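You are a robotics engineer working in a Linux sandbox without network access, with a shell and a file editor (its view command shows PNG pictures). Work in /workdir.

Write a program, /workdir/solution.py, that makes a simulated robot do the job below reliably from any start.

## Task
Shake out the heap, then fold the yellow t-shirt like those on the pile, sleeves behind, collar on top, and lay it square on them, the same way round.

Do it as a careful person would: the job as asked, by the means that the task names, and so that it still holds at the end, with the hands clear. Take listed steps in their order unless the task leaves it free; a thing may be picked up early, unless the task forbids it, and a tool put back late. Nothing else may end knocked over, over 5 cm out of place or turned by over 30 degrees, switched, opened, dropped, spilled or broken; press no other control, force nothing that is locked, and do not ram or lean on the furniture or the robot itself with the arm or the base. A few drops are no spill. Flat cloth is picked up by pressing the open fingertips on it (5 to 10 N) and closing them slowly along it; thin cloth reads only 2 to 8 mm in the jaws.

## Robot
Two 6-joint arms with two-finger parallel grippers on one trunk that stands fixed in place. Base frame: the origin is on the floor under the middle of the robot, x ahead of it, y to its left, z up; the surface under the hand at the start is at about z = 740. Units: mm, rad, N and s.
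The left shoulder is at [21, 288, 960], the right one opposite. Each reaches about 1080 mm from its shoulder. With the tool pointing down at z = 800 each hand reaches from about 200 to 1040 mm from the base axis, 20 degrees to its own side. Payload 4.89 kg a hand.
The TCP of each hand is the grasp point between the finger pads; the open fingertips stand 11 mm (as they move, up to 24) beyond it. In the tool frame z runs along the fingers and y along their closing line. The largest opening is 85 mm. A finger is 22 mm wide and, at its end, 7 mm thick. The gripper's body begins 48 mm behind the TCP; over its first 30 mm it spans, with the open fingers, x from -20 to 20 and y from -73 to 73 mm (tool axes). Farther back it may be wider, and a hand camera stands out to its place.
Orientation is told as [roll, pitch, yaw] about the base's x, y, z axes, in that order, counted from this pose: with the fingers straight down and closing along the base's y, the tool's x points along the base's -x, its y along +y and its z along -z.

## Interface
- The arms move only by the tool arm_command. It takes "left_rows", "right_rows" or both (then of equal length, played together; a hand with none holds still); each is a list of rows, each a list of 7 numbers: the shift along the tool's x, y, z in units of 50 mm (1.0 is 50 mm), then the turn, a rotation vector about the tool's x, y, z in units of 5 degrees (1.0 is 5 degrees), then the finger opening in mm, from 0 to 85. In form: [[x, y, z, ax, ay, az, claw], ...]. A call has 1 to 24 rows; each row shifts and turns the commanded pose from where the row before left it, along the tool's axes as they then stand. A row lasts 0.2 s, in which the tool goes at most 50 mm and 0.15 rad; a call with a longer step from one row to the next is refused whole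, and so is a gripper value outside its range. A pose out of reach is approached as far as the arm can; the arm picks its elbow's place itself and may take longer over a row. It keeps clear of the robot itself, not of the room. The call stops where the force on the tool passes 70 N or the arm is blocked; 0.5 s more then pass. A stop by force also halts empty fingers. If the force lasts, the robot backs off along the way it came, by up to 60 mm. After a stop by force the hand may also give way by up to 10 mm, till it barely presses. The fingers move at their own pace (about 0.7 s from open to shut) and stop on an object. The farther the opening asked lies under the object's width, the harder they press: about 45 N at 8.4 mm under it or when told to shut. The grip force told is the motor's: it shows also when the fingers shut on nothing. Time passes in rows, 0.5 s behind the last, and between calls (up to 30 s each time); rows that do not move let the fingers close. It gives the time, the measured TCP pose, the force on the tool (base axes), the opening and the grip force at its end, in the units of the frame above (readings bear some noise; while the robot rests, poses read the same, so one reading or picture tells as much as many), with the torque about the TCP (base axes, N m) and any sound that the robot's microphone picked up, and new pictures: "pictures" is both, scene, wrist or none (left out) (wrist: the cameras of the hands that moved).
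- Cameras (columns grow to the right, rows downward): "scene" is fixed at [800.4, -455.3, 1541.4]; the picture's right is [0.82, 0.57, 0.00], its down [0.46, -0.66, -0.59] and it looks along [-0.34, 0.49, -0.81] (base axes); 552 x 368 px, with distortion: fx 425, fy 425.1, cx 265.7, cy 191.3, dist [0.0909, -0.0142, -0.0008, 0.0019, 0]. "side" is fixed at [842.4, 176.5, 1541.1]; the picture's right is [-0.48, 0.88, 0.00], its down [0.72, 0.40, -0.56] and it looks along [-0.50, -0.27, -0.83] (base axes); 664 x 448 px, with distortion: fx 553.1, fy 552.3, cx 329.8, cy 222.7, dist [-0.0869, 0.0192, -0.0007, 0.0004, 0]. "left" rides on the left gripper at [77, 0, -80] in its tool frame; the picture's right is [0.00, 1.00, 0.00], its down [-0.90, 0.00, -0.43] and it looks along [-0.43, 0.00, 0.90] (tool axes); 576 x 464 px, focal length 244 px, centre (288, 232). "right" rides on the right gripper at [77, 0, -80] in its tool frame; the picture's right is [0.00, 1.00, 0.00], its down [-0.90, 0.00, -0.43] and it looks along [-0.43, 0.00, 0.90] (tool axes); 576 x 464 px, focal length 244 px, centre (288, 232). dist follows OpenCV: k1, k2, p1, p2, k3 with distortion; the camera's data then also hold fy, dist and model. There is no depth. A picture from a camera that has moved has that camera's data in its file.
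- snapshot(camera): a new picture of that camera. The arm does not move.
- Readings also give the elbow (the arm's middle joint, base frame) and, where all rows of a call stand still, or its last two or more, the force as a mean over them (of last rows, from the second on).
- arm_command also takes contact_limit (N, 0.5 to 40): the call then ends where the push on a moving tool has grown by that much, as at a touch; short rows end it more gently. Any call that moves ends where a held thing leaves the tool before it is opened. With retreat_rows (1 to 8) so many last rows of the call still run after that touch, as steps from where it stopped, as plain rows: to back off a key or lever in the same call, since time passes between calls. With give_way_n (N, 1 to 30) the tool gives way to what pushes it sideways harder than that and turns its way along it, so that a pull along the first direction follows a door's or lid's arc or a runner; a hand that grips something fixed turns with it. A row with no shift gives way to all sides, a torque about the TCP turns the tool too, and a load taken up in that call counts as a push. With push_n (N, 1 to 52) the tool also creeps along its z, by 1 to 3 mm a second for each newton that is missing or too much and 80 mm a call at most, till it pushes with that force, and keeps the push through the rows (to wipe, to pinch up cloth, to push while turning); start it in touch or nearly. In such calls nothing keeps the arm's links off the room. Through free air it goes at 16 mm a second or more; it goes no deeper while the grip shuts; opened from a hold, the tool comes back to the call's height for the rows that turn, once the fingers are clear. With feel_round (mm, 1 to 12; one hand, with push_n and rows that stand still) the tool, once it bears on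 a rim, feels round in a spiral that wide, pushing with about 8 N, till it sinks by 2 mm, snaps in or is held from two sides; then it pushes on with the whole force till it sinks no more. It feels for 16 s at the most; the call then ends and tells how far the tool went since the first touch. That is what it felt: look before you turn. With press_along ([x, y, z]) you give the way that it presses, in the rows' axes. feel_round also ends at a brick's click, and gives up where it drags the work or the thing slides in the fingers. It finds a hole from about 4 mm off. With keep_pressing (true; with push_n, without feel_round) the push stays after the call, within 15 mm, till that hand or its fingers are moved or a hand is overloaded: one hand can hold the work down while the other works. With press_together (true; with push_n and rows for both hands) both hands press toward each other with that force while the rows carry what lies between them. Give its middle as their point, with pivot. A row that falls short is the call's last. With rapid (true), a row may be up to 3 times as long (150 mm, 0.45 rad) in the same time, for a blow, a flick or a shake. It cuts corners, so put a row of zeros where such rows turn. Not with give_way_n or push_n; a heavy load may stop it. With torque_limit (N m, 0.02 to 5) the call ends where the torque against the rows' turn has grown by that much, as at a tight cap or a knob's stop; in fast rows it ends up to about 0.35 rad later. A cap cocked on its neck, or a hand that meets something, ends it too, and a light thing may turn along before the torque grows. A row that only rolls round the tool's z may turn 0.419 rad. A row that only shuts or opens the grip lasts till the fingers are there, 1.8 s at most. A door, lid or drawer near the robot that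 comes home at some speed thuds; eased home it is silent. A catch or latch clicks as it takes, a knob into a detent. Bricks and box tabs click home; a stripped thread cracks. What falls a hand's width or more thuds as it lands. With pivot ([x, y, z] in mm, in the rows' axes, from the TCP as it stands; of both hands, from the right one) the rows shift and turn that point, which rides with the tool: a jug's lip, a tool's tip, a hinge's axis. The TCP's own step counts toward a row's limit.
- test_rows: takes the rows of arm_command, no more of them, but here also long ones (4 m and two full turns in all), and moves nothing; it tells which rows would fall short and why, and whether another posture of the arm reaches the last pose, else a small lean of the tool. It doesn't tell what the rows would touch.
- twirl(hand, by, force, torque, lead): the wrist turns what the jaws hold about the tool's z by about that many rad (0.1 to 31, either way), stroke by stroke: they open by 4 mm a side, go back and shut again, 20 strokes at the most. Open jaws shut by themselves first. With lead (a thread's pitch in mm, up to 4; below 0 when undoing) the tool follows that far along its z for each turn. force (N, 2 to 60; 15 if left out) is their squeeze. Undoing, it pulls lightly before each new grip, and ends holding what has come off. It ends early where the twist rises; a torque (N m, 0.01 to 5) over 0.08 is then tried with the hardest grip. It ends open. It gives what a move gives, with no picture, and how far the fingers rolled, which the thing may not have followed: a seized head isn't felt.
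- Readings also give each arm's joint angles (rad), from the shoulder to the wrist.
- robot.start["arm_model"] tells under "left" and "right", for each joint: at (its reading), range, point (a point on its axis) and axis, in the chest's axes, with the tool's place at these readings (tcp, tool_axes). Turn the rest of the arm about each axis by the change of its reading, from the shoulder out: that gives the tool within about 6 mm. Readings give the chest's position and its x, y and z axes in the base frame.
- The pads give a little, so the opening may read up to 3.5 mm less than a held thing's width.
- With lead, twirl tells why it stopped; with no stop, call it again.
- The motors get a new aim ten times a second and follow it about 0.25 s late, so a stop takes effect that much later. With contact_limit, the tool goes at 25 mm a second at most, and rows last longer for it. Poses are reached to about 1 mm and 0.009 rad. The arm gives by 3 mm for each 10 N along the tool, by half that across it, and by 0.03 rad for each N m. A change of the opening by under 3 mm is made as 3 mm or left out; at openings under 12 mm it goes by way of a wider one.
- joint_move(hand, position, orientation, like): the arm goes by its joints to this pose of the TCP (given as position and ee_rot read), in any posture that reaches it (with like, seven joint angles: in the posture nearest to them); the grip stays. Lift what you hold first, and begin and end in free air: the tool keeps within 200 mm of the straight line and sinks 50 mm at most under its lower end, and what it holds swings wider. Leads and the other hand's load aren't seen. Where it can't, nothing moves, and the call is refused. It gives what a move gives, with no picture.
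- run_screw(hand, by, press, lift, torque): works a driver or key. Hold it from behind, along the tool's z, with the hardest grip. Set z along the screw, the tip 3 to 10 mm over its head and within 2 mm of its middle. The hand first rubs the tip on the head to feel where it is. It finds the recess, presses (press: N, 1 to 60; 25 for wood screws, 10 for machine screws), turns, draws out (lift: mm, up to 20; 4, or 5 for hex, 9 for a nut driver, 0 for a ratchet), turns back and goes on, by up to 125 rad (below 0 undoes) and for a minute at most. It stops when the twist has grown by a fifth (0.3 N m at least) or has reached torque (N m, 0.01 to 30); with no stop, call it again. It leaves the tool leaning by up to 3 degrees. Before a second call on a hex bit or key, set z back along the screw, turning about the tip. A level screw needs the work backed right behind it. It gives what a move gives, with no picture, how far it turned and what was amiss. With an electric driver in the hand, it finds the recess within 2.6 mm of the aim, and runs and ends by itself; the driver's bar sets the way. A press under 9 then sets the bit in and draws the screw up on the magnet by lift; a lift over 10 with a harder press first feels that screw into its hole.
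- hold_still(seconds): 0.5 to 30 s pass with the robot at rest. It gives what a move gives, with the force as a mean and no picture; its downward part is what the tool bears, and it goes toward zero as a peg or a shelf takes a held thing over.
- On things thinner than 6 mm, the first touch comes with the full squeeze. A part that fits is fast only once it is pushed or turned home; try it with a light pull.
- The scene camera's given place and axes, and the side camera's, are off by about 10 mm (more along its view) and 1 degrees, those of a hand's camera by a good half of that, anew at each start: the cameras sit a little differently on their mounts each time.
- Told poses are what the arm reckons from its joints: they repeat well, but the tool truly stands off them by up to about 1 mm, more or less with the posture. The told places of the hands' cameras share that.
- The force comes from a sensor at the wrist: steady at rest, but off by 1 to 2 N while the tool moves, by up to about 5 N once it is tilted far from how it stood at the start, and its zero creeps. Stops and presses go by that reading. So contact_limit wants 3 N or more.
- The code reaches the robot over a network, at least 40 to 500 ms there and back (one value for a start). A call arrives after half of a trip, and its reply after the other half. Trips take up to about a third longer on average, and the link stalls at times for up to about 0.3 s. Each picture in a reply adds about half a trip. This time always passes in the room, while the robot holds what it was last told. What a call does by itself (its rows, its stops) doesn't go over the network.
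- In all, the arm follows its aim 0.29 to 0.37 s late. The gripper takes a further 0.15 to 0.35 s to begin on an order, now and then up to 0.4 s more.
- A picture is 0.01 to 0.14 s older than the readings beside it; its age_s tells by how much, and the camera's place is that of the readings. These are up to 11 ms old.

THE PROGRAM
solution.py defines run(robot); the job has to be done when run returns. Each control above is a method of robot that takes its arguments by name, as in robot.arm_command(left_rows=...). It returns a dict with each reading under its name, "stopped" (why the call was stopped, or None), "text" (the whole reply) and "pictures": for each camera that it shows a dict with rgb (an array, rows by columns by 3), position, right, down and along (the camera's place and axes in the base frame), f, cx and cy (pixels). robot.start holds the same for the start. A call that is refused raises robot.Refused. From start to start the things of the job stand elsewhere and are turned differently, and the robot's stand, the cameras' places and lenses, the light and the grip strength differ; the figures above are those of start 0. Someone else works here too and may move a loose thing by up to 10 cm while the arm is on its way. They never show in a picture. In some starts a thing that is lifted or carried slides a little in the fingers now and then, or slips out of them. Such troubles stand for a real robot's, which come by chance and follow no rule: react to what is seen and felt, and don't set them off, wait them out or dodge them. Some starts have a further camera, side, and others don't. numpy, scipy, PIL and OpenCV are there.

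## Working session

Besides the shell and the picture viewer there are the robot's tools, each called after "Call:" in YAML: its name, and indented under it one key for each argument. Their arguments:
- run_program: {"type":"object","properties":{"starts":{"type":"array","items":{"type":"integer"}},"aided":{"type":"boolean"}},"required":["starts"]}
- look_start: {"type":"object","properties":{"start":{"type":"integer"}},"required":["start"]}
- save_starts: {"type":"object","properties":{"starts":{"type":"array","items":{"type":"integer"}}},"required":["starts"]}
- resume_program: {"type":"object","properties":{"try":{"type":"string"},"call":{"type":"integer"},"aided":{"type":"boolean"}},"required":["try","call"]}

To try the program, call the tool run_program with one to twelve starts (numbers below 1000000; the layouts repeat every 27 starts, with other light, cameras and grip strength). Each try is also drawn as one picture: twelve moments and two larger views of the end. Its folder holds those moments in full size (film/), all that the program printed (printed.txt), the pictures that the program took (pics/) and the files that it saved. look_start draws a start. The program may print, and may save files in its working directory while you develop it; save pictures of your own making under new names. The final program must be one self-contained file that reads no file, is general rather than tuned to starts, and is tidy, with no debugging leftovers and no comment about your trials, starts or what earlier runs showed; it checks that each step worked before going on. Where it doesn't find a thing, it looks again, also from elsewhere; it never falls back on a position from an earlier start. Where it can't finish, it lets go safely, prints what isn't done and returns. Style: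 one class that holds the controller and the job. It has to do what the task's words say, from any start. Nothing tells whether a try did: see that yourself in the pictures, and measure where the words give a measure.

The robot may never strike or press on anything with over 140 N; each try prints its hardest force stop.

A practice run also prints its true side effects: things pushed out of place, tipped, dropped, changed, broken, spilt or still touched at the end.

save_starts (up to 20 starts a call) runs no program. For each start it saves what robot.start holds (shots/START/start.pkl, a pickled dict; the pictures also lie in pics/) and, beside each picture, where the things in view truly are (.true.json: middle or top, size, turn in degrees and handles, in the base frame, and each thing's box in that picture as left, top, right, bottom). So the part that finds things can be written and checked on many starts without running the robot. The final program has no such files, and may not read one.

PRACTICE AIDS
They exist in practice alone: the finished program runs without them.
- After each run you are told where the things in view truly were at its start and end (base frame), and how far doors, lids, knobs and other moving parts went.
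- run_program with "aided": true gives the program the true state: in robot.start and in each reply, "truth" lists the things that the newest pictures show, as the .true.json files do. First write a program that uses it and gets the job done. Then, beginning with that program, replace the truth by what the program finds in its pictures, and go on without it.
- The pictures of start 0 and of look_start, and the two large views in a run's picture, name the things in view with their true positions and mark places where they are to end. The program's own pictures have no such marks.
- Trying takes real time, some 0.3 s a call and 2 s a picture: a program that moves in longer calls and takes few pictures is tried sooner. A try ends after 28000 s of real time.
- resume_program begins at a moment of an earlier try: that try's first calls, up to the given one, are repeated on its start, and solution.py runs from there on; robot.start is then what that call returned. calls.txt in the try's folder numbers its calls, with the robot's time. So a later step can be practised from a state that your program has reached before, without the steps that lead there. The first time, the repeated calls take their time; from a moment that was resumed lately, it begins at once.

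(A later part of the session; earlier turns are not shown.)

View /workdir/tmp/v.jpg

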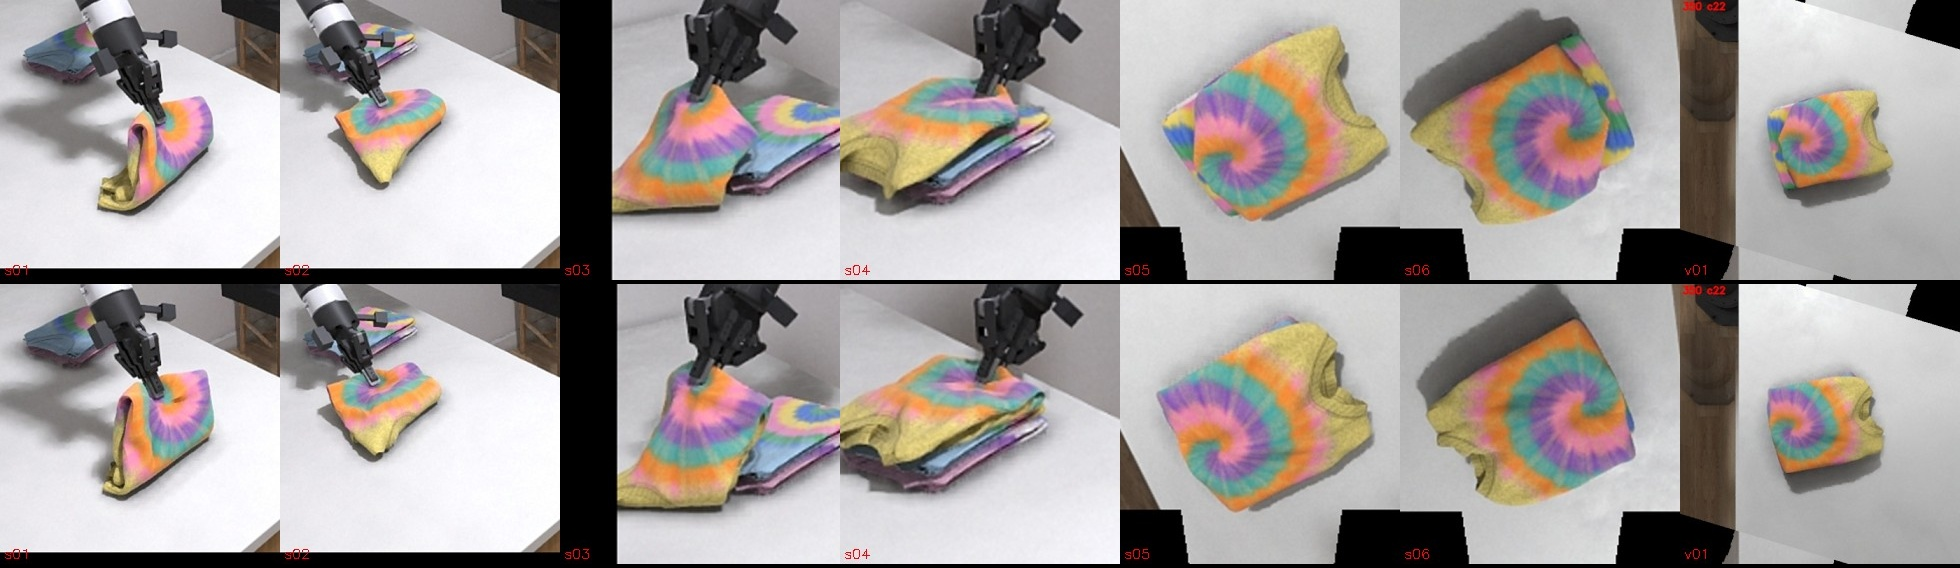

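```bash
cd /workdir; wc -l src/main.py dev/*.py; sed -n 1,420p src/main.py
```

```text
 1085 src/main.py
  111 dev/base.py
   43 dev/cal.py
    9 dev/e1.py
   16 dev/e2.py
   27 dev/e3.py
   95 dev/e4.py
   16 dev/e5.py
   16 dev/e6.py
   75 dev/exp.py
   20 dev/kin.py
   61 dev/mock.py
   18 dev/mont.py
   13 dev/off.py
   25 dev/t_vis.py
   30 dev/v10.py
   21 dev/view.py
   54 dev/wrap.py
   34 dev/x1.py
   19 dev/x2.py
 1788 total
"""Shake out a heaped T-shirt, fold it, and lay it on the pile of folded shirts.

Lengths are in mm and angles in rad.
A pose is [x, y, z, yaw, lean x, lean y, opening], told for the tips of the shut fingers.
A station is a pose with an eighth number: how far the hand may lean from it to stay in reach.
A track is the list of stations that one hand goes through.
A frame is [x, y, heading]; a shirt's frame lies mid-hem (or mid-fold) and heads for the collar.
"""
import itertools
import warnings

import cv2
import numpy as np
from scipy import ndimage
from scipy.optimize import least_squares
from scipy.spatial.distance import cdist
from scipy.spatial.transform import Rotation

HANDS = ('left', 'right')
SIDE = {'left': 1, 'right': -1}
BASE = {hand: np.array([60.0, 420.0 * SIDE[hand], 960.0]) for hand in HANDS}
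PARK = {hand: np.array([430.0, 560.0 * SIDE[hand], 1060, 0, 0, 0, 85]) for hand in HANDS}
UP = np.array([0.0, 0.0, 1.0])
POINTING_DOWN = np.diag([-1.0, 1.0, -1.0])
FINGERTIP = 24.0
HAND_BALLS = np.array([
    (0, 0, -16, 24), (0, 0, -49, 32), (0, 35, -84, 30), (0, -35, -84, 30), (77, 0, -109, 28),
    (-48, 0, -124, 26), (0, 0, -124, 44), (0, 0, -164, 44), (0, 0, -214, 46), (0, 0, -266, 48),
    (0, 0, -314, 46)], float)
LEANS = np.array([(0.0, 0.0)] + [
    (size * np.cos(turn), size * np.sin(turn))
    for size, count in ((0.2, 8), (0.4, 8), (0.6, 12), (0.85, 12), (1.1, 12))
    for turn in np.arange(count) * 2 * np.pi / count])
PRESSED, LANDING, FREE = 0.0, 0.45, 1.0
FINGERS_IN_PICTURE = np.array([
    (0, 335), (90, 325), (145, 262), (230, 262), (240, 330), (228, 392), (348, 392), (336, 330),
    (346, 262), (431, 262), (486, 325), (576, 335), (576, 464), (0, 464)])

TABLE = 740.0
CRUISE = 140.0
CELL = 2.0
PALE_BAND = cv2.getStructuringElement(cv2.MORPH_ELLIPSE, (13, 13))

HALF_WIDTH = 154.0
LENGTH = 436.0
CUFF = np.array([315.0, 228.0])
SHOULDER = np.array([385.0, 145.0])
HEM_EDGES = [[(110, HALF_WIDTH), (0, HALF_WIDTH), (0, -HALF_WIDTH), (110, -HALF_WIDTH)]]
BODY_EDGES = [[(220, HALF_WIDTH + 4), (0, HALF_WIDTH), (0, -HALF_WIDTH), (220, -HALF_WIDTH - 4)]]
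FLAT_OUTLINE = [[(0, HALF_WIDTH), CUFF, (LENGTH, 50), (LENGTH, -50), CUFF * (1, -1),
                 (0, -HALF_WIDTH), (0, HALF_WIDTH)]]

JAW = 36.0
CORNER_INSET = 18.0
HEM_INSET = -2.0
SWEEP = (45.0, 6.0, 0.0)
LAND_LEAN = 0.4
PACKET_JAW = 50.0
PACKET_INSET = 12.0
SHAKES = 3
SETTLE = 2.0


def wrap(angle):
    return (angle + np.pi) % (2 * np.pi) - np.pi


def heading(vector):
    return np.arctan2(vector[..., 1], vector[..., 0])


def direction(angle):
    return np.stack([np.cos(angle), np.sin(angle)], -1)


def length(vector):
    return np.linalg.norm(vector, axis=-1)


def turned(points, angle):
    x, y = np.moveaxis(np.asarray(points, float), -1, 0)
    cos, sin = np.cos(angle), np.sin(angle)
    return np.stack([x * cos - y * sin, x * sin + y * cos], -1)


def to_world(frame, points):
    return frame[..., :2] + turned(points, frame[..., 2])


def to_frame(frame, points):
    return turned(points - frame[:2], -frame[2])


def dotted(lines, spacing):
    """Points about `spacing` apart along each of these polylines."""
    pieces = [np.linspace(a, b, int(length(b - a) / spacing) + 1, endpoint=False)
              for line in lines for a, b in zip(np.array(line[:-1]), np.array(line[1:]))]
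    return np.vstack(pieces)


def grid_around(centre, reach, cell):
    steps = np.arange(-reach, reach, cell)
    return np.stack(np.meshgrid(centre[0] + steps, centre[1] + steps), -1)


def leaning(lean):
    return Rotation.from_rotvec(np.c_[lean[:, 1], -lean[:, 0], np.zeros(len(lean))])


def tool_axes(poses):
    yaw = Rotation.from_rotvec(np.outer(poses[:, 3], UP))
    return (leaning(poses[:, 4:6]) * yaw).as_matrix() @ POINTING_DOWN


class ShirtFolder:
    """Drives the two arms and does the job."""

    def __init__(self, robot):
        self.robot = robot
        self.state = robot.start
        self.pose = {hand: PARK[hand].copy() for hand in HANDS}
        self.mounts = {hand: np.zeros(6) for hand in HANDS}
        self.edges = np.zeros((0, 3))
        self.walls = np.zeros((0, 3))
        self.pile = None
        self.shirt_place = None
        self.random = np.random.default_rng(0)
        self.read_poses()

    # ------------------------------------------------------------------ the arms and their room

    def arm(self, hand, poses):
        """For each pose: the arm's margin to its limits and the room, and balls that cover it."""
        base, side = BASE[hand], SIDE[hand]
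        axes = tool_axes(poses)
        wrist = poses[:, :3] - (242 + FINGERTIP) * axes[:, :, 2]
        away = (wrist - base)[:, :2]
        swing = heading(away) + side * np.arcsin(np.minimum(134 / length(away), 1))
        outward = np.c_[direction(swing), np.zeros(len(poses))]
        across = np.cross(UP, outward)
        link = np.cross(axes[:, :, 2], across)
        link /= length(link)[:, None]
        joint = wrist - 100 * link
        radius, rise = ((joint - base) * outward).sum(1), joint[:, 2] - base[2]
        span = np.hypot(radius, rise)
        bend = np.arccos(np.clip((425 ** 2 + span ** 2 - 392 ** 2) / (850 * span), -1, 1))
        pitch = (np.arctan2(rise, radius) + bend)[:, None]
        upper = 425 * (np.cos(pitch) * outward + np.sin(pitch) * UP)
        offset = side * across
        forearm, elbow = joint + 127 * offset, base + upper + 7 * offset
        centres = [poses[:, :3] + axes @ ball[:3] for ball in HAND_BALLS]
        centres += [joint, joint - 45 * link, joint + 63 * offset, forearm, forearm + 35 * offset]
        centres += [forearm + (elbow - forearm) * part for part in (0.2, 0.4, 0.6, 0.8, 1)]
        centres += [base + 138 * offset + upper * part for part in (0.2, 0.4, 0.6, 0.8, 1)]
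        sizes = np.r_[HAND_BALLS[:, 3], 48, 46, 46, 50, 48, 45, 45, 45, 50, 60, 55, 55, 55, 55, 60]
        centres = np.stack(centres, 1)
        near, size = centres[:, :16], sizes[:16]
        roll = np.arctan2((axes[:, :, 1] * link).sum(1), -(axes[:, :, 0] * link).sum(1))
        floor = np.full(near.shape[:2], TABLE)
        if self.pile:
            floor[self.from_pile(near[..., :2]) < size] = self.pile['top']
        margins = [
            802 - span, span - 215, radius - 178, 100 * (2.9 - abs(roll)),
            100 * (3.3 - abs(poses[:, 3] - swing)),
            (near[..., 0] - size - np.where(near[..., 2] < 900, 170, 65)).min(1),
            2 * (near[..., 2] - size - floor)[:, 2:].min(1)]
        for wall in self.walls:
            margins.append((wall[2] - 25 - centres[..., :2] @ wall[:2] - sizes).min(1))
        return np.min(margins, 0), np.dstack([centres, np.tile(sizes, (len(poses), 1))])

    @staticmethod
    def gaps(balls, others):
        """The clearance between each posture of one arm and each posture of the other."""
        a, b = balls.reshape(-1, 4), others.reshape(-1, 4)
        gaps = cdist(a[:, :3], b[:, :3]) - a[:, 3:] - b[:, 3]
        return gaps.reshape(len(balls), -1, len(others), others.shape[1]).min((1, 3))

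    def margin(self, paths):
        """The least margin along these paths, to the limits, the room and the other arm."""
        count = len(next(iter(paths.values())))
        (margins, left), (others, right) = [
            self.arm(hand, paths.get(hand, np.tile(self.pose[hand], (count, 1)))) for hand in HANDS]
        gap = min(self.gaps(a[None], b[None])[0, 0] for a, b in zip(left, right))
        return min(margins.min(), others.min(), gap)

    def from_edges(self, points):
        """How far these points lie inside the table's edges."""
        return (self.edges[:, 2] - points @ self.edges[:, :2].T).min(-1)

    def from_pile(self, points):
        """How far these points lie outside the pile."""
        size = self.pile['size']
        beyond = abs(to_frame(self.pile['frame'], points) - (size[0] / 2, 0)) - size / 2
        return length(np.maximum(beyond, 0)) + np.minimum(beyond.max(-1), 0)

    # ------------------------------------------------------------------ moving

    def read_poses(self):
        """Take the commanded poses from the readings."""
        for hand in HANDS:
            turn = Rotation.from_euler('xyz', self.state[hand + '_ee_rot'])
            fingers = -turn.apply(UP)
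            tip = np.array(self.state[hand + '_position']) + FINGERTIP * fingers
            lean = fingers[:2] / np.sinc(np.arccos(min(-fingers[2], 1)) / np.pi)
            yaw = heading((leaning(lean[None]).inv() * turn).apply((1, 0, 0))[0])
            before = self.pose[hand][3]
            self.pose[hand] = np.r_[tip, before + wrap(yaw - before), lean, self.pose[hand][6]]

    def holds(self, hand):
        return self.pose[hand][6] == 0 and 0.9 < self.state[hand + '_finger_gap'] < 40

    def command(self, paths, **options):
        """One call with a row for each pose. Tells whether it ran to its end."""
        for hand, path in paths.items():
            poses = np.vstack([self.pose[hand], path])
            axes = tool_axes(poses)
            back = axes[:-1].transpose(0, 2, 1)
            shifts = back @ np.diff(poses[:, :3] - FINGERTIP * axes[:, :, 2], axis=0)[..., None]
            turns = Rotation.from_matrix(back @ axes[1:]).as_rotvec()
            rows = np.c_[shifts[..., 0] / 50, np.degrees(turns) / 5, path[:, 6]]
            options[hand + '_rows'] = rows.tolist()
        self.state = self.robot.arm_command(**options)
        self.pose.update({hand: path[-1].copy() for hand, path in paths.items()})
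        stopped = self.state['stopped'] or ''
        if 'out of reach' in self.state['text']:
            stopped = 'a pose was out of reach'
        if stopped:
            self.read_poses()
            if 'left the tool' not in stopped and 'as was asked' not in stopped:
                raise RuntimeError(stopped)
        return not stopped

    def in_rows(self, ways, step, turn):
        """Cut the hands' ways into rows that they play together."""
        ways = {hand: np.vstack([self.pose[hand], np.array(way)[:, :7]])
                for hand, way in ways.items()}
        moves = np.array([np.diff(way, axis=0) for way in ways.values()])
        turns = abs(moves[..., 3]) + length(moves[..., 4:6])
        counts = np.maximum(length(moves[..., :3]) / step, turns / turn).max(0).astype(int) + 1
        paths = {}
        for hand, way in ways.items():
            paths[hand] = np.vstack([np.linspace(np.r_[a[:6], b[6]], b, count + 1)[1:]
                                     for a, b, count in zip(way, way[1:], counts)])
        return paths

    def glide(self, ways, step=40, turn=0.14, **options):
        """Go through these poses. If cloth slips out on the way, the hands go on without it."""
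        paths = self.in_rows(ways, step, turn)
        if self.margin(paths) < min(-14, self.margin({'left': self.pose['left'][None]}) - 2):
            raise RuntimeError('the way is not clear')
        while len(next(iter(paths.values()))):
            part = {hand: path[:24] for hand, path in paths.items()}
            if self.command(part, **options):
                paths = {hand: path[24:] for hand, path in paths.items()}
            elif 'contact_limit' in options:
                return
            else:
                done = np.argmin(sum(length(part[hand][:, :3] - self.pose[hand][:3])
                                     for hand in part))
                paths = self.in_rows({hand: path[done:] for hand, path in paths.items()},
                                     step, turn)

    @staticmethod
    def swing(hand, start, end):
        """Poses on an arc round the arm's base."""
        base, ends = BASE[hand][:2], []
        for pose in (start, end):
            angle = heading(pose[:2] - base)
            ends.append(np.r_[length(pose[:2] - base), angle, pose[2:4], turned(pose[4:6], -angle)])
        way = np.linspace(*ends, 13)[1:]
        return np.c_[base + way[:, :1] * direction(way[:, 1]), way[:, 2:4],
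                     turned(way[:, 4:6], way[:, 1]), np.full(len(way), end[6])]

    def travel(self, goals):
        """Take the empty hands to these poses, by turns if need be. A hand with no goal parks."""
        now, goal = dict(self.pose), {**PARK, **{hand: pose[:7] for hand, pose in goals.items()}}
        routes = [[now, goal]]
        routes += [[now, {**now, hand: goal[hand]}, goal] for hand in HANDS]
        routes += [[now, {**now, first: PARK[first]}, PARK, {**PARK, second: goal[second]}, goal]
                   for first in HANDS for second in HANDS]
        best = (-np.inf, None)
        for route in routes:
            legs = [{hand: self.swing(hand, a[hand], b[hand]) for hand in HANDS}
                    for a, b in zip(route, route[1:])]
            margin = min(self.margin(leg) for leg in legs)
            if margin > best[0] + 2:
                best = (margin, legs)
            if margin > 0:
                break
        for leg in best[1]:
            size = max(length((way[-1] - self.pose[hand])[:6] * (1, 1, 1, 250, 250, 250))
                       for hand, way in leg.items())
            every = 1 if size > 700 else 2 if size > 300 else 4
            self.glide({hand: way[every - 1::every] for hand, way in leg.items()}, 90, 0.35,
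                       rapid=True)

    def pinch(self, plan):
        """Go to the plan's first stations and pinch up the cloth at its second ones."""
        self.travel({hand: track[0] for hand, track in plan.items()})
        self.glide({hand: track[[0, 1]] for hand, track in plan.items()})
        rows = {hand: np.tile(self.pose[hand], (4, 1)) for hand in plan}
        for path in rows.values():
            path[-1, 6] = 0
        self.command(rows, push_n=7)
        self.read_poses()
        for hand in plan:
            self.pose[hand][2] -= 2
        if all(self.holds(hand) for hand in plan):
            return True
        self.glide({hand: [np.r_[self.pose[hand][:6], JAW]] for hand in plan})
        self.glide({hand: track[:1] for hand, track in plan.items()})
        return False

    def set_down(self, plan, step=35):
        """Carry the cloth through the plan; its last two stations wipe the held edge flat."""
        self.glide({hand: track[:-2] for hand, track in plan.items()}, step)
        held = all(self.holds(hand) for hand in plan)
        self.glide({hand: [np.r_[track[-3, :6], track[-2, 6]]] for hand, track in plan.items()})
        self.glide({hand: track[-2:-1] for hand, track in plan.items()}, 15)
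        self.glide({hand: track[-1:] for hand, track in plan.items()})
        return held

    def let_go(self):
        """Lower whatever is held, open the hands and lift them clear."""
        self.read_poses()
        for opening, height in ((None, CRUISE), (JAW, None), (JAW, CRUISE)):
            ways = {}
            for hand in HANDS:
                pose = self.pose[hand].copy()
                if opening is None and self.holds(hand):
                    pose[2] = min(pose[2], TABLE + height)
                elif opening and height:
                    pose[2] = max(pose[2], TABLE + height)
                elif opening:
                    pose[6] = max(pose[6], opening)
                ways[hand] = [pose]
            try:
                self.command({hand: path[:24]
                              for hand, path in self.in_rows(ways, 30, 0.14).items()})
            except (RuntimeError, self.robot.Refused) as trouble:
                print('While letting go:', trouble)

    # ------------------------------------------------------------------ planning

    def postures(self, hand, track):
        """The ways that a hand may lean at each station, cheapest first, or None."""
        track = track.copy()
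        outward = heading(track[0, :2] - BASE[hand][:2])
        track[:, 3] += outward + wrap(track[0, 3] - outward) - track[0, 3]
        rolls = (abs(LEANS[:, 1]) < 1e-6) & (length(LEANS) < 0.7)
        station, lean = np.nonzero((track[:, 7:] > PRESSED) | rolls)
        poses = track[station, :7]
        poses[:, 4:6] += turned(LEANS[lean], poses[:, 3])
        margins, balls = self.arm(hand, poses)
        costs = (length(LEANS[lean]) / np.maximum(track[station, 7], 0.35)) ** 2
        costs += np.maximum(0, 1 - margins / 25)
        usable = (margins > 0) & (length(poses[:, 4:6]) < 1.2)
        choices = []
        for index in range(len(track)):
            found = np.flatnonzero(usable & (station == index))
            if not len(found):
                return None
            found = found[np.argsort(costs[found])[:16]]
            choices.append((costs[found], poses[found], balls[found]))
        return choices

    def pair_up(self, choices):
        """The cheapest postures, station by station, that keep the arms apart."""
        total, poses = 0, []
        for station in zip(*choices):
            costs, picks = station[0][0], [0] * len(station)
            if len(station) == 2:
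                (own, _, balls), (other, _, others) = station
                costs = own[:1] + other[:1]
                if self.gaps(balls[:1], others[:1])[0, 0] < 30:
                    gaps = self.gaps(balls, others)
                    costs = own[:, None] + other + np.maximum(0, 1 - gaps / 30)
                    costs[gaps < 4] = np.inf
                    picks = np.unravel_index(costs.argmin(), costs.shape)
            total += costs.min()
            if total == np.inf:
                return np.inf, None
            poses.append([choice[1][pick] for choice, pick in zip(station, picks)])
        return total, np.array(poses).transpose(1, 0, 2)

    def arrange(self, tracks, turns=2, hands=None):
        """Share tracks out to the hands, each turned as suits it best: (cost, plan)."""
        best = (np.inf, None)
        for order in [hands] if hands else itertools.permutations(HANDS, len(tracks)):
            options = []
            for hand, track in zip(order, tracks):
                found = []
                for turn in np.arange(turns) * 2 * np.pi / turns:
                    choices = self.postures(hand, track + np.eye(8)[3] * turn)
                    if choices:
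                        extra = 1.5 * np.sin(turn) ** 2
                        found.append((sum(c[0][0] for c in choices) + extra, extra, choices))
                options.append(sorted(found, key=lambda option: option[0])[:3])
                if not found:
                    break
            for option in itertools.product(*options):
                least, extra, choices = zip(*option)
                if sum(least) < best[0]:
                    cost, poses = self.pair_up(choices)
                    if cost + sum(extra) < best[0]:
                        best = (cost + sum(extra), dict(zip(order, poses)))
        return best

    @staticmethod
    def track(start, way, stations):
        """A track along `way`; each station is (distance, height, lean, opening, freedom)."""
        distance, height, lean, opening, freedom = np.array(stations, float).T
        return np.c_[start + np.outer(distance, way), TABLE + height,
                     np.full(len(height), heading(np.array(way)) + np.pi / 2),
                     -np.outer(lean, way), opening, freedom]

    @staticmethod
    def placed(frame, tracks):
        tracks = np.array(tracks)
        tracks[..., :2] = to_world(frame, tracks[..., :2])
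```

```bash
cd /workdir; sed -n 420,800p src/main.py
```

```text
        tracks[..., :2] = to_world(frame, tracks[..., :2])
        tracks[..., 3] += frame[2]
        tracks[..., 4:6] = turned(tracks[..., 4:6], frame[2])
        return tracks

    @staticmethod
    def pick_up(floor=0, opening=JAW):
        return [(0, CRUISE, 0, opening, PRESSED), (0, floor + 5, 0, opening, PRESSED)]

    @staticmethod
    def put_down(distance, floor=0, opening=22):
        return [(distance, floor + 11, LAND_LEAN, 0, LANDING),
                (distance + SWEEP[0], floor + SWEEP[1], SWEEP[2], opening, LANDING),
                (distance + SWEEP[0], floor + CRUISE, SWEEP[2], opening, FREE)]

    def fold_track(self, start, way, distance, floor):
        """Take an edge over an arc and put it down that far along `way`."""
        arc = [(distance * along, floor * along + distance * up, LAND_LEAN * along, 0, FREE)
               for along, up in ((0.12, 0.25), (0.5, 0.4), (0.85, 0.28))]
        return self.track(start, way, self.pick_up() + arc + self.put_down(distance, floor))

    def side_fold(self, side, hem_corner, cuff):
        """Tracks in the shirt's frame that fold one side and its sleeve onto the back."""
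        crease = self.pile['size'][1] / 2 - 5
        return [self.fold_track(point, (0, -side), 2 * (side * point[1] - crease) - JAW / 2 - 12,
                                floor) for point, floor in ((hem_corner, 4), (cuff, 10))]

    def hem_fold(self, grips, shirt_length):
        """Tracks in the shirt's frame that bring the hem up to the collar."""
        crease = shirt_length - self.pile['size'][0] + 8
        return [self.fold_track(grip, (1, 0), 2 * (crease - grip[0]) - JAW / 2 - 34, 18)
                for grip in grips]

    def lay_tracks(self, offsets, drop):
        """Tracks in the frame of the held edge that lay hanging cloth out behind the hands."""
        stations = [(-drop - 20, drop, 0, 0, FREE), (90 - drop, drop + 30, 0, 0, FREE),
                    (-drop / 2, drop * 0.46, 0.1, 0, FREE), (-70, 48, LAND_LEAN, 0, FREE)]
        return np.array([self.track((0, offset), (-1, 0), stations + self.put_down(-15))
                         for offset in offsets])

    def lifted(self, grips, onward, spin):
        """Put before `onward` the stations that pinch at `grips` and turn by `spin` on the way."""
        start, end = grips[:, :2].mean(0), onward[:, 0, :2].mean(0)
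        tracks = []
        for grip, rest in zip(grips, onward):
            way = direction(grip[2])
            rise = rest[0, 2] - TABLE
            track = self.track(grip[:2], way, self.pick_up(*grip[3:]) + [
                (0, max(rise * up, grip[3] + 90), 0, 0, FREE) for up in (0.3, 0.8, 1, 1)])
            for station, part in zip(track[2:], (0, 0.25, 0.5, 0.75)):
                station[:2] = start + (end - start) * part
                station[:2] += turned(grip[:2] - start, spin * part)
                station[3] += spin * part
            rest = rest.copy()
            rest[:, 3] = track[0, 3] + spin
            tracks.append(np.vstack([track, rest]))
        return np.array(tracks)

    def carry_packet(self, frame, floor, flip, goal, goal_floor):
        """Plan how one hand takes the folded shirt by its fold and draws it into place."""
        grip = np.array([np.r_[to_world(frame, (PACKET_INSET, 0)), frame[2], floor + 16,
                               PACKET_JAW]])
        size, spin = self.pile['size'][0], wrap(goal[2] + np.pi * flip - frame[2])
        held = PACKET_INSET + PACKET_JAW / 2 - 12
        best = (np.inf, None)
        for run_up, extra in ((40, 0), (-20, 3)):
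            stations = [(-size - run_up, goal_floor + size + 20, 0, 0, FREE),
                        (-size - run_up, goal_floor + size - 45, 0, 0, LANDING),
                        (-size / 2, goal_floor + size * 0.45, 0.2, 0, LANDING),
                        (-held - 40, goal_floor + 40, LAND_LEAN, 0, LANDING)]
            stations += self.put_down(-held, goal_floor + 12, 36)
            onward = self.placed(goal, [self.track((0, 0), (-1, 0), stations)])
            for turn in (spin, spin - np.sign(spin) * 2 * np.pi)[:1 + int(abs(spin) > 1.5)]:
                cost, plan = self.arrange(self.lifted(grip, onward, turn))
                if cost + extra < best[0]:
                    best = (cost + extra, plan)
        return best

    def folding_cost(self, frame, bound=np.inf):
        """How awkward it is to fold a shirt that lies flat in this frame and to stack it."""
        cost = 0
        for tracks in self.nominal_folds():
            cost += self.arrange(self.placed(frame, tracks))[0] / 2
            if cost >= bound:
                return np.inf
        fold = np.r_[to_world(frame, (LENGTH - self.pile['size'][0], 0)), frame[2]]
        return cost + self.carry_packet(fold, 0, True, self.pile['frame'],
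                                        self.pile['top'] - TABLE)[0] / 2

    def nominal_folds(self):
        folds = [self.side_fold(side, (15, side * HALF_WIDTH), CUFF * (1, side)) for side in (1, -1)]
        return np.array(folds + [self.hem_fold([(0, 62), (0, -62)], LENGTH)])

    @staticmethod
    def strain(frames, tracks, orders):
        """A rough measure, for each frame, of how far from easy reach these tracks lie."""
        points = to_world(frames[:, None, None], tracks[..., :2])
        return np.min([sum((((length(points[:, k] - BASE[hand][:2]) - 620) / 240) ** 4).mean(1)
                           for k, hand in enumerate(order)) for order in orders], 0)

    def plan_lay(self, grips, flips, by_hem):
        """Choose where to lay the shirt out, so that the steps after that are in reach too."""
        turns = 2 if by_hem else 8
        cost, pinch = self.arrange([self.track(grip[:2], direction(grip[2]), self.pick_up())
                                    for grip in grips], turns)
        if pinch is None:
            return None
        hands, span = tuple(pinch), length(grips[0, :2] - grips[-1, :2])
        grips = grips.copy()
        grips[:, 2] = [track[0, 3] - np.pi / 2 for track in pinch.values()]
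        offsets = np.array([0.5, -0.5] if len(grips) == 2 else [0]) * (span if by_hem else 420)
        drop = LENGTH + 25 if by_hem else 410
        if by_hem:
            outline, later = dotted(FLAT_OUTLINE, 90), self.nominal_folds()[:, :, [1, 5]]
        else:
            outline = dotted([[(0, 210), (330, 170), (330, -170), (0, -210), (0, 210)]], 90)
            later = np.array([[self.track((290, side * 140), (-1, 0), self.pick_up())
                               for side in (1, -1)]])
        frames = np.stack(np.meshgrid(np.arange(250, 1100, 30), np.arange(-700, 800, 30),
                                      np.arange(24) * np.pi / 12), -1).reshape(-1, 3)
        frames = frames[self.from_edges(frames[:, :2]) > 40]
        points = to_world(frames[:, None], outline)
        room = np.minimum(self.from_edges(points), self.from_pile(points) - 30).min(1)
        frames, cramped = frames[room > 10], np.maximum(0, 1 - room[room > 10] / 60) * 4
        rank = cramped + sum(self.strain(frames, tracks, (HANDS, HANDS[::-1])) for tracks in later)
        lays = [self.lay_tracks(offsets * (-1 if flip else 1), drop) for flip in flips]
        ranks = np.array([rank + self.strain(frames, lay[:, [0, 4]], [hands]) for lay in lays])
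        ranks += self.random.uniform(0, 1, ranks.shape)
        best, found = (np.inf, None), 0
        for flat in np.argsort(ranks, axis=None)[:400]:
            which, index = np.unravel_index(flat, ranks.shape)
            frame = frames[index]
            onward = self.placed(frame, lays[which])
            line = heading(onward[0, 0, :2] - onward[-1, 0, :2])
            spin = wrap(line - heading(grips[0, :2] - grips[-1, :2]))
            tracks = self.lifted(grips, onward, spin)
            cost, plan = self.arrange(tracks, 2, hands)
            cost = cost / 2 + cramped[index]
            if cost < best[0] and by_hem:
                cost += self.folding_cost(frame, best[0] - cost)
            elif cost < best[0]:
                cost += 2 * self.arrange(self.placed(frame, later[0]))[0]
            if cost < best[0]:
                best = (cost, dict(plan=plan, tracks=tracks, frame=frame, cost=cost))
            found += best[1] is not None
            if found > (60 if by_hem else 25):
                break
        return best[1]

    # ------------------------------------------------------------------ seeing

    def picture(self, hand):
        """A picture from a hand's camera, white-balanced, with the fingers blanked out."""
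        shot = self.robot.snapshot(camera=hand)
        self.state = shot if hand + '_position' in shot else self.state
        return self.view(hand, shot['pictures'][hand])

    @staticmethod
    def view(hand, picture):
        colour = picture['rgb'].astype(np.float32)
        clear = cv2.fillPoly(np.ones(colour.shape[:2], np.uint8), [FINGERS_IN_PICTURE], 0)
        top = colour.max(2)
        pale = colour[(clear > 0) & (colour.min(2) > 0.78 * top) & (top > 110) & (top < 250)]
        if len(pale) > 500:
            colour /= np.median(pale / pale.mean(1, keepdims=True), 0)
        colour[clear == 0] = np.nan
        return dict(hand=hand, colour=colour, clear=clear, focal=picture['f'],
                    grey=cv2.cvtColor(picture['rgb'], cv2.COLOR_RGB2GRAY),
                    middle=np.array([picture['cx'], picture['cy']]),
                    position=np.array(picture['position'], float),
                    axes=np.c_[picture['right'], picture['down'], picture['along']])

    @staticmethod
    def mounted(view, mount):
        """The camera's place and axes once the error of its mount is taken out."""
        return (view['position'] + view['axes'] @ mount[:3] * 5,
                view['axes'] @ Rotation.from_rotvec(mount[3:] * 0.008).as_matrix())

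    def pixels(self, view, points, height):
        position, axes = self.mounted(view, self.mounts[view['hand']])
        rays = (np.insert(points, 2, height, axis=-1) - position) @ axes
        depth = np.maximum(rays[..., 2:], 1)
        return (rays[..., :2] / depth * view['focal'] + view['middle']).clip(-9999, 9999)

    def from_above(self, views, grid, height):
        """What each view shows on a level grid; NaN where it cannot see."""
        return np.array([
            cv2.remap(view['colour'], self.pixels(view, grid, height).astype(np.float32), None,
                      cv2.INTER_LINEAR, borderValue=(np.nan,) * 3) for view in views])

    @staticmethod
    def hue_and_strength(colour):
        hsv = cv2.cvtColor(np.nan_to_num(colour).astype(np.float32) / 255, cv2.COLOR_RGB2HSV)
        return hsv[..., 0], hsv[..., 1] * (hsv[..., 2] > 0.12)

    def calibrate(self, views):
        """Find how the hand cameras sit, from features that several views share."""
        sift, features = cv2.SIFT_create(500, contrastThreshold=0.015), []
        for view in views:
            spots, descriptors = sift.detectAndCompute(view['grey'], view['clear'])
            rays = (np.array([spot.pt for spot in spots]) + 0.25 - view['middle']) / view['focal']
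            rays = np.c_[rays, np.ones(len(rays))]
            features.append((rays / length(rays)[:, None], descriptors))
        matches = np.array([
            (i, j, *features[i][0][a.queryIdx], *features[j][0][a.trainIdx])
            for i, j in itertools.combinations(range(len(views)), 2)
            for a, b in cv2.BFMatcher().knnMatch(features[i][1], features[j][1], 2)
            if a.distance < 0.72 * b.distance])
        first, second = matches[:, :2].astype(int).T

        def misses(mounts):
            mounts = dict(zip(HANDS, mounts.reshape(2, 6)))
            places, axes = map(np.array, zip(*[self.mounted(v, mounts[v['hand']]) for v in views]))
            a = np.einsum('nij,nj->ni', axes[first], matches[:, 2:5])
            b = np.einsum('nij,nj->ni', axes[second], matches[:, 5:])
            base = places[second] - places[first]
            scale = np.hypot(length(np.cross(base, a)), length(np.cross(base, b)))
            return views[0]['focal'] * (base * np.cross(a, b)).sum(1) / scale

        mounts = np.zeros(12)
        for limit, scale in ((14, 2), (3, 0.7), (1.5, 0.5)):
            keep = abs(misses(mounts)) < limit
            mounts = least_squares(lambda m: np.r_[misses(m)[keep], 0.5 * m], mounts,
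                                   loss='cauchy', f_scale=scale).x
        self.mounts = dict(zip(HANDS, mounts.reshape(2, 6)))

    def find_table(self, grid, layers, inside):
        """Fit a rectangle to the edges that all views see in the same place at table height."""
        light = np.log(layers.mean(3) + 10)
        fall = np.stack([np.nan_to_num(np.nanmedian(np.roll(light, 1, k) - np.roll(light, -1, k), 0))
                         for k in (2, 1)], -1)
        edge = length(fall) > 0.04
        points, weights = grid[edge] - inside, np.minimum(length(fall[edge]) / 0.12, 1)
        normals = fall[edge] / length(fall[edge])[:, None]

        def votes(angle, allowed=True):
            use = (normals @ direction(angle) > 0.94) & allowed
            counts = np.histogram(points[use] @ direction(angle), np.arange(40, 1600, 5),
                                  weights=weights[use])[0]
            return np.convolve(counts, np.ones(3), 'same')

        quarters = np.arange(4) * np.pi / 2
        angles = quarters + max(np.radians(np.arange(0, 90, 0.5)),
                                key=lambda a: sum(votes(a + q).max() for q in quarters))
        outward, distance = direction(angles), np.full(4, 1600.0)
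        for k in (0, 1, 2, 3) * 2:
            between = (points @ outward[[k - 1, k - 3]].T < distance[[k - 1, k - 3]]).all(1)
            count = votes(angles[k], between)
            distance[k] = 42.5 + 5 * count.argmax() if count.max() > 120 else 1600
        self.edges = np.c_[outward, distance + outward @ inside]
        shoulders = np.array([BASE[hand][:2] for hand in HANDS])
        self.walls = self.edges[self.edges[:, 2] > (outward @ shoulders.T).max(1) + 260]

    def survey(self, views):
        """Find the table and, roughly, the pile and the heap. Gives the pile's place or None."""
        self.calibrate(views)
        grid = grid_around((700, 0), 1100, 5.0)
        layers = self.from_above(views, grid, TABLE)
        hue, strength = self.hue_and_strength(np.nanmedian(layers, 0))

        def densest(mask):
            share = cv2.blur(mask.astype(np.float32), (36, 36))
            return grid.reshape(-1, 2)[share.argmax()] if share.max() > 0.12 else None

        pile = densest((abs(hue - 210) < 30) & (strength > 0.2))
        if pile is not None:
            self.find_table(grid, layers, pile)
            self.shirt_place = densest((strength > 0.28) & (self.from_edges(grid) > 10)
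                                       & (length(grid - pile) > 230))
        return pile

    def look_around(self):
        """Look over the room with both hands until the pile and the heap are found."""
        views = [self.view(hand, self.robot.start['pictures'][hand]) for hand in HANDS]
        middle = (self.pose['left'][1] + self.pose['right'][1]) / 2
        for shift in (0, -200, 200):
            across = dict(left=min(middle + shift + 220, 450), right=middle + shift - 220)
            across['right'] = min(across['right'], across['left'] - 400)
            for x, z, yaw, lean in ((520, 1156, 0, 0), (560, 1156, 0.87, 0.26),
                                    (560, 1156, -0.87, 0.26), (590, 1000, 0, -0.35)):
                self.travel({hand: np.r_[x, across[hand], z, yaw, lean * direction(yaw), 85]
                             for hand in HANDS})
                self.robot.hold_still(seconds=0.5)
                views += [self.picture(hand) for hand in HANDS]
            pile = self.survey(views)
            if pile is not None and self.shirt_place is not None and self.find_pile(pile):
                return
        raise RuntimeError('the heap and the pile were not both found')

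    def look_at(self, place):
        """Two views of this place from above, taken from opposite sides."""
        options = []
        for hand in HANDS:
            away = place - BASE[hand][:2]
            for far in (770, 660, 550):
                spot = BASE[hand][:2] + direction(heading(away)) * np.clip(length(away), 430, far)
                track = np.array([np.r_[spot - 60 * direction(yaw), TABLE + 370, yaw, 0, 0, 85, 0.3]
                                  for yaw in heading(away) + np.array([-1, 1]) * np.pi / 2])
                cost, plan = self.arrange([track], 1, (hand,))
                options.append((cost + length(spot - place) / 50 + length(away) / 1000, plan))
        plan = min(options, key=lambda option: option[0])[1]
        if plan is None:
            raise RuntimeError('there is no room to look from')
        (hand, poses), = plan.items()
        views = []
        for pose in sorted(poses, key=lambda pose: abs(pose[3] - self.pose[hand][3])):
            self.travel({hand: pose})
            self.state = self.robot.hold_still(seconds=0.5)
            self.read_poses()
            views.append(self.picture(hand))
        return views

    def coloured(self, views, grid, heights, least):
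        """Where all views see coloured cloth at all these heights, and the colours at the last."""
        mask = np.ones(grid.shape[:2], bool)
        for height in heights:
            layers = self.from_above(views, grid, height)
            for layer in layers:
                strong = (self.hue_and_strength(layer)[1] > least).astype(np.uint8)
                strong = cv2.morphologyEx(strong, cv2.MORPH_CLOSE, PALE_BAND)
                mask &= (strong > 0) | np.isnan(layer[..., 0])
        colour = np.nanmean(layers, 0)
        return mask & ~np.isnan(colour[..., 0]), colour

    @staticmethod
    def blob(mask, telling):
        """The piece of the mask that has most of the telling cells, with its holes filled."""
        mask = ndimage.binary_opening(ndimage.binary_closing(mask, iterations=2), iterations=1)
        pieces = ndimage.label(mask)[0]
        counts = np.bincount(pieces[telling & mask], minlength=2)
        return ndimage.binary_fill_holes(pieces == counts.argmax()) if counts.max() > 300 else None

    def find_pile(self, place):
        for _ in range(3):
            pile = self.measure_pile(self.look_at(place), place)
            if pile is None:
                return False
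            middle = to_world(pile['frame'], (pile['size'][0] / 2, 0))
            if length(middle - place) < 110:
                self.pile = pile
                return True
            place = middle
        return False

    def measure_pile(self, views, place):
        """The pile's height, size and frame; its collar is at the plain end."""
        grid = grid_around(place, 300, CELL)
        on_table = self.from_edges(grid) > 0

        def footprint(top):
            mask, colour = self.coloured(views, grid, (TABLE + 6, top), 0.13)
            hue, strength = self.hue_and_strength(colour)
            return self.blob(mask & on_table, abs(hue - 210) < 30), colour, hue

        mask = footprint(TABLE + 30)[0]
        if mask is None:
            return None

        def mismatch(height):
            layers = self.from_above(views, grid[mask][None, ::5], height)
            tints = layers / layers.sum(-1, keepdims=True)
            return np.nanmean(abs(tints[0] - tints[1]))

        top = min(np.arange(TABLE + 10, TABLE + 130, 2), key=mismatch)
        mask, colour, hue = footprint(top - 6)
        if mask is None:
            return None
        middle, sides, angle = cv2.minAreaRect(grid[mask].astype(np.float32))
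        angle = np.radians(angle) + (np.pi / 2 if sides[1] > sides[0] else 0)
        plain = grid[mask & (abs(hue - 210) < 25)].mean(0) - middle
        angle += np.pi * (plain @ direction(angle) < 0)
        cells = turned(grid[mask], -angle)
        low, high = np.percentile(cells, 0.3, axis=0) - 4, np.percentile(cells, 99.7, axis=0) + 4
        frame = np.r_[turned((low[0], (low[1] + high[1]) / 2), angle), angle]
        return dict(frame=frame, size=high - low, top=top, views=views)

    def measure_shirt(self, views, place):
        """The shirt's shape on the table, or None."""
        grid = grid_around(place, 440, CELL)
        mask, colour = self.coloured(views, grid, (TABLE + 3,), 0.21)
        hue, _ = self.hue_and_strength(colour)
```

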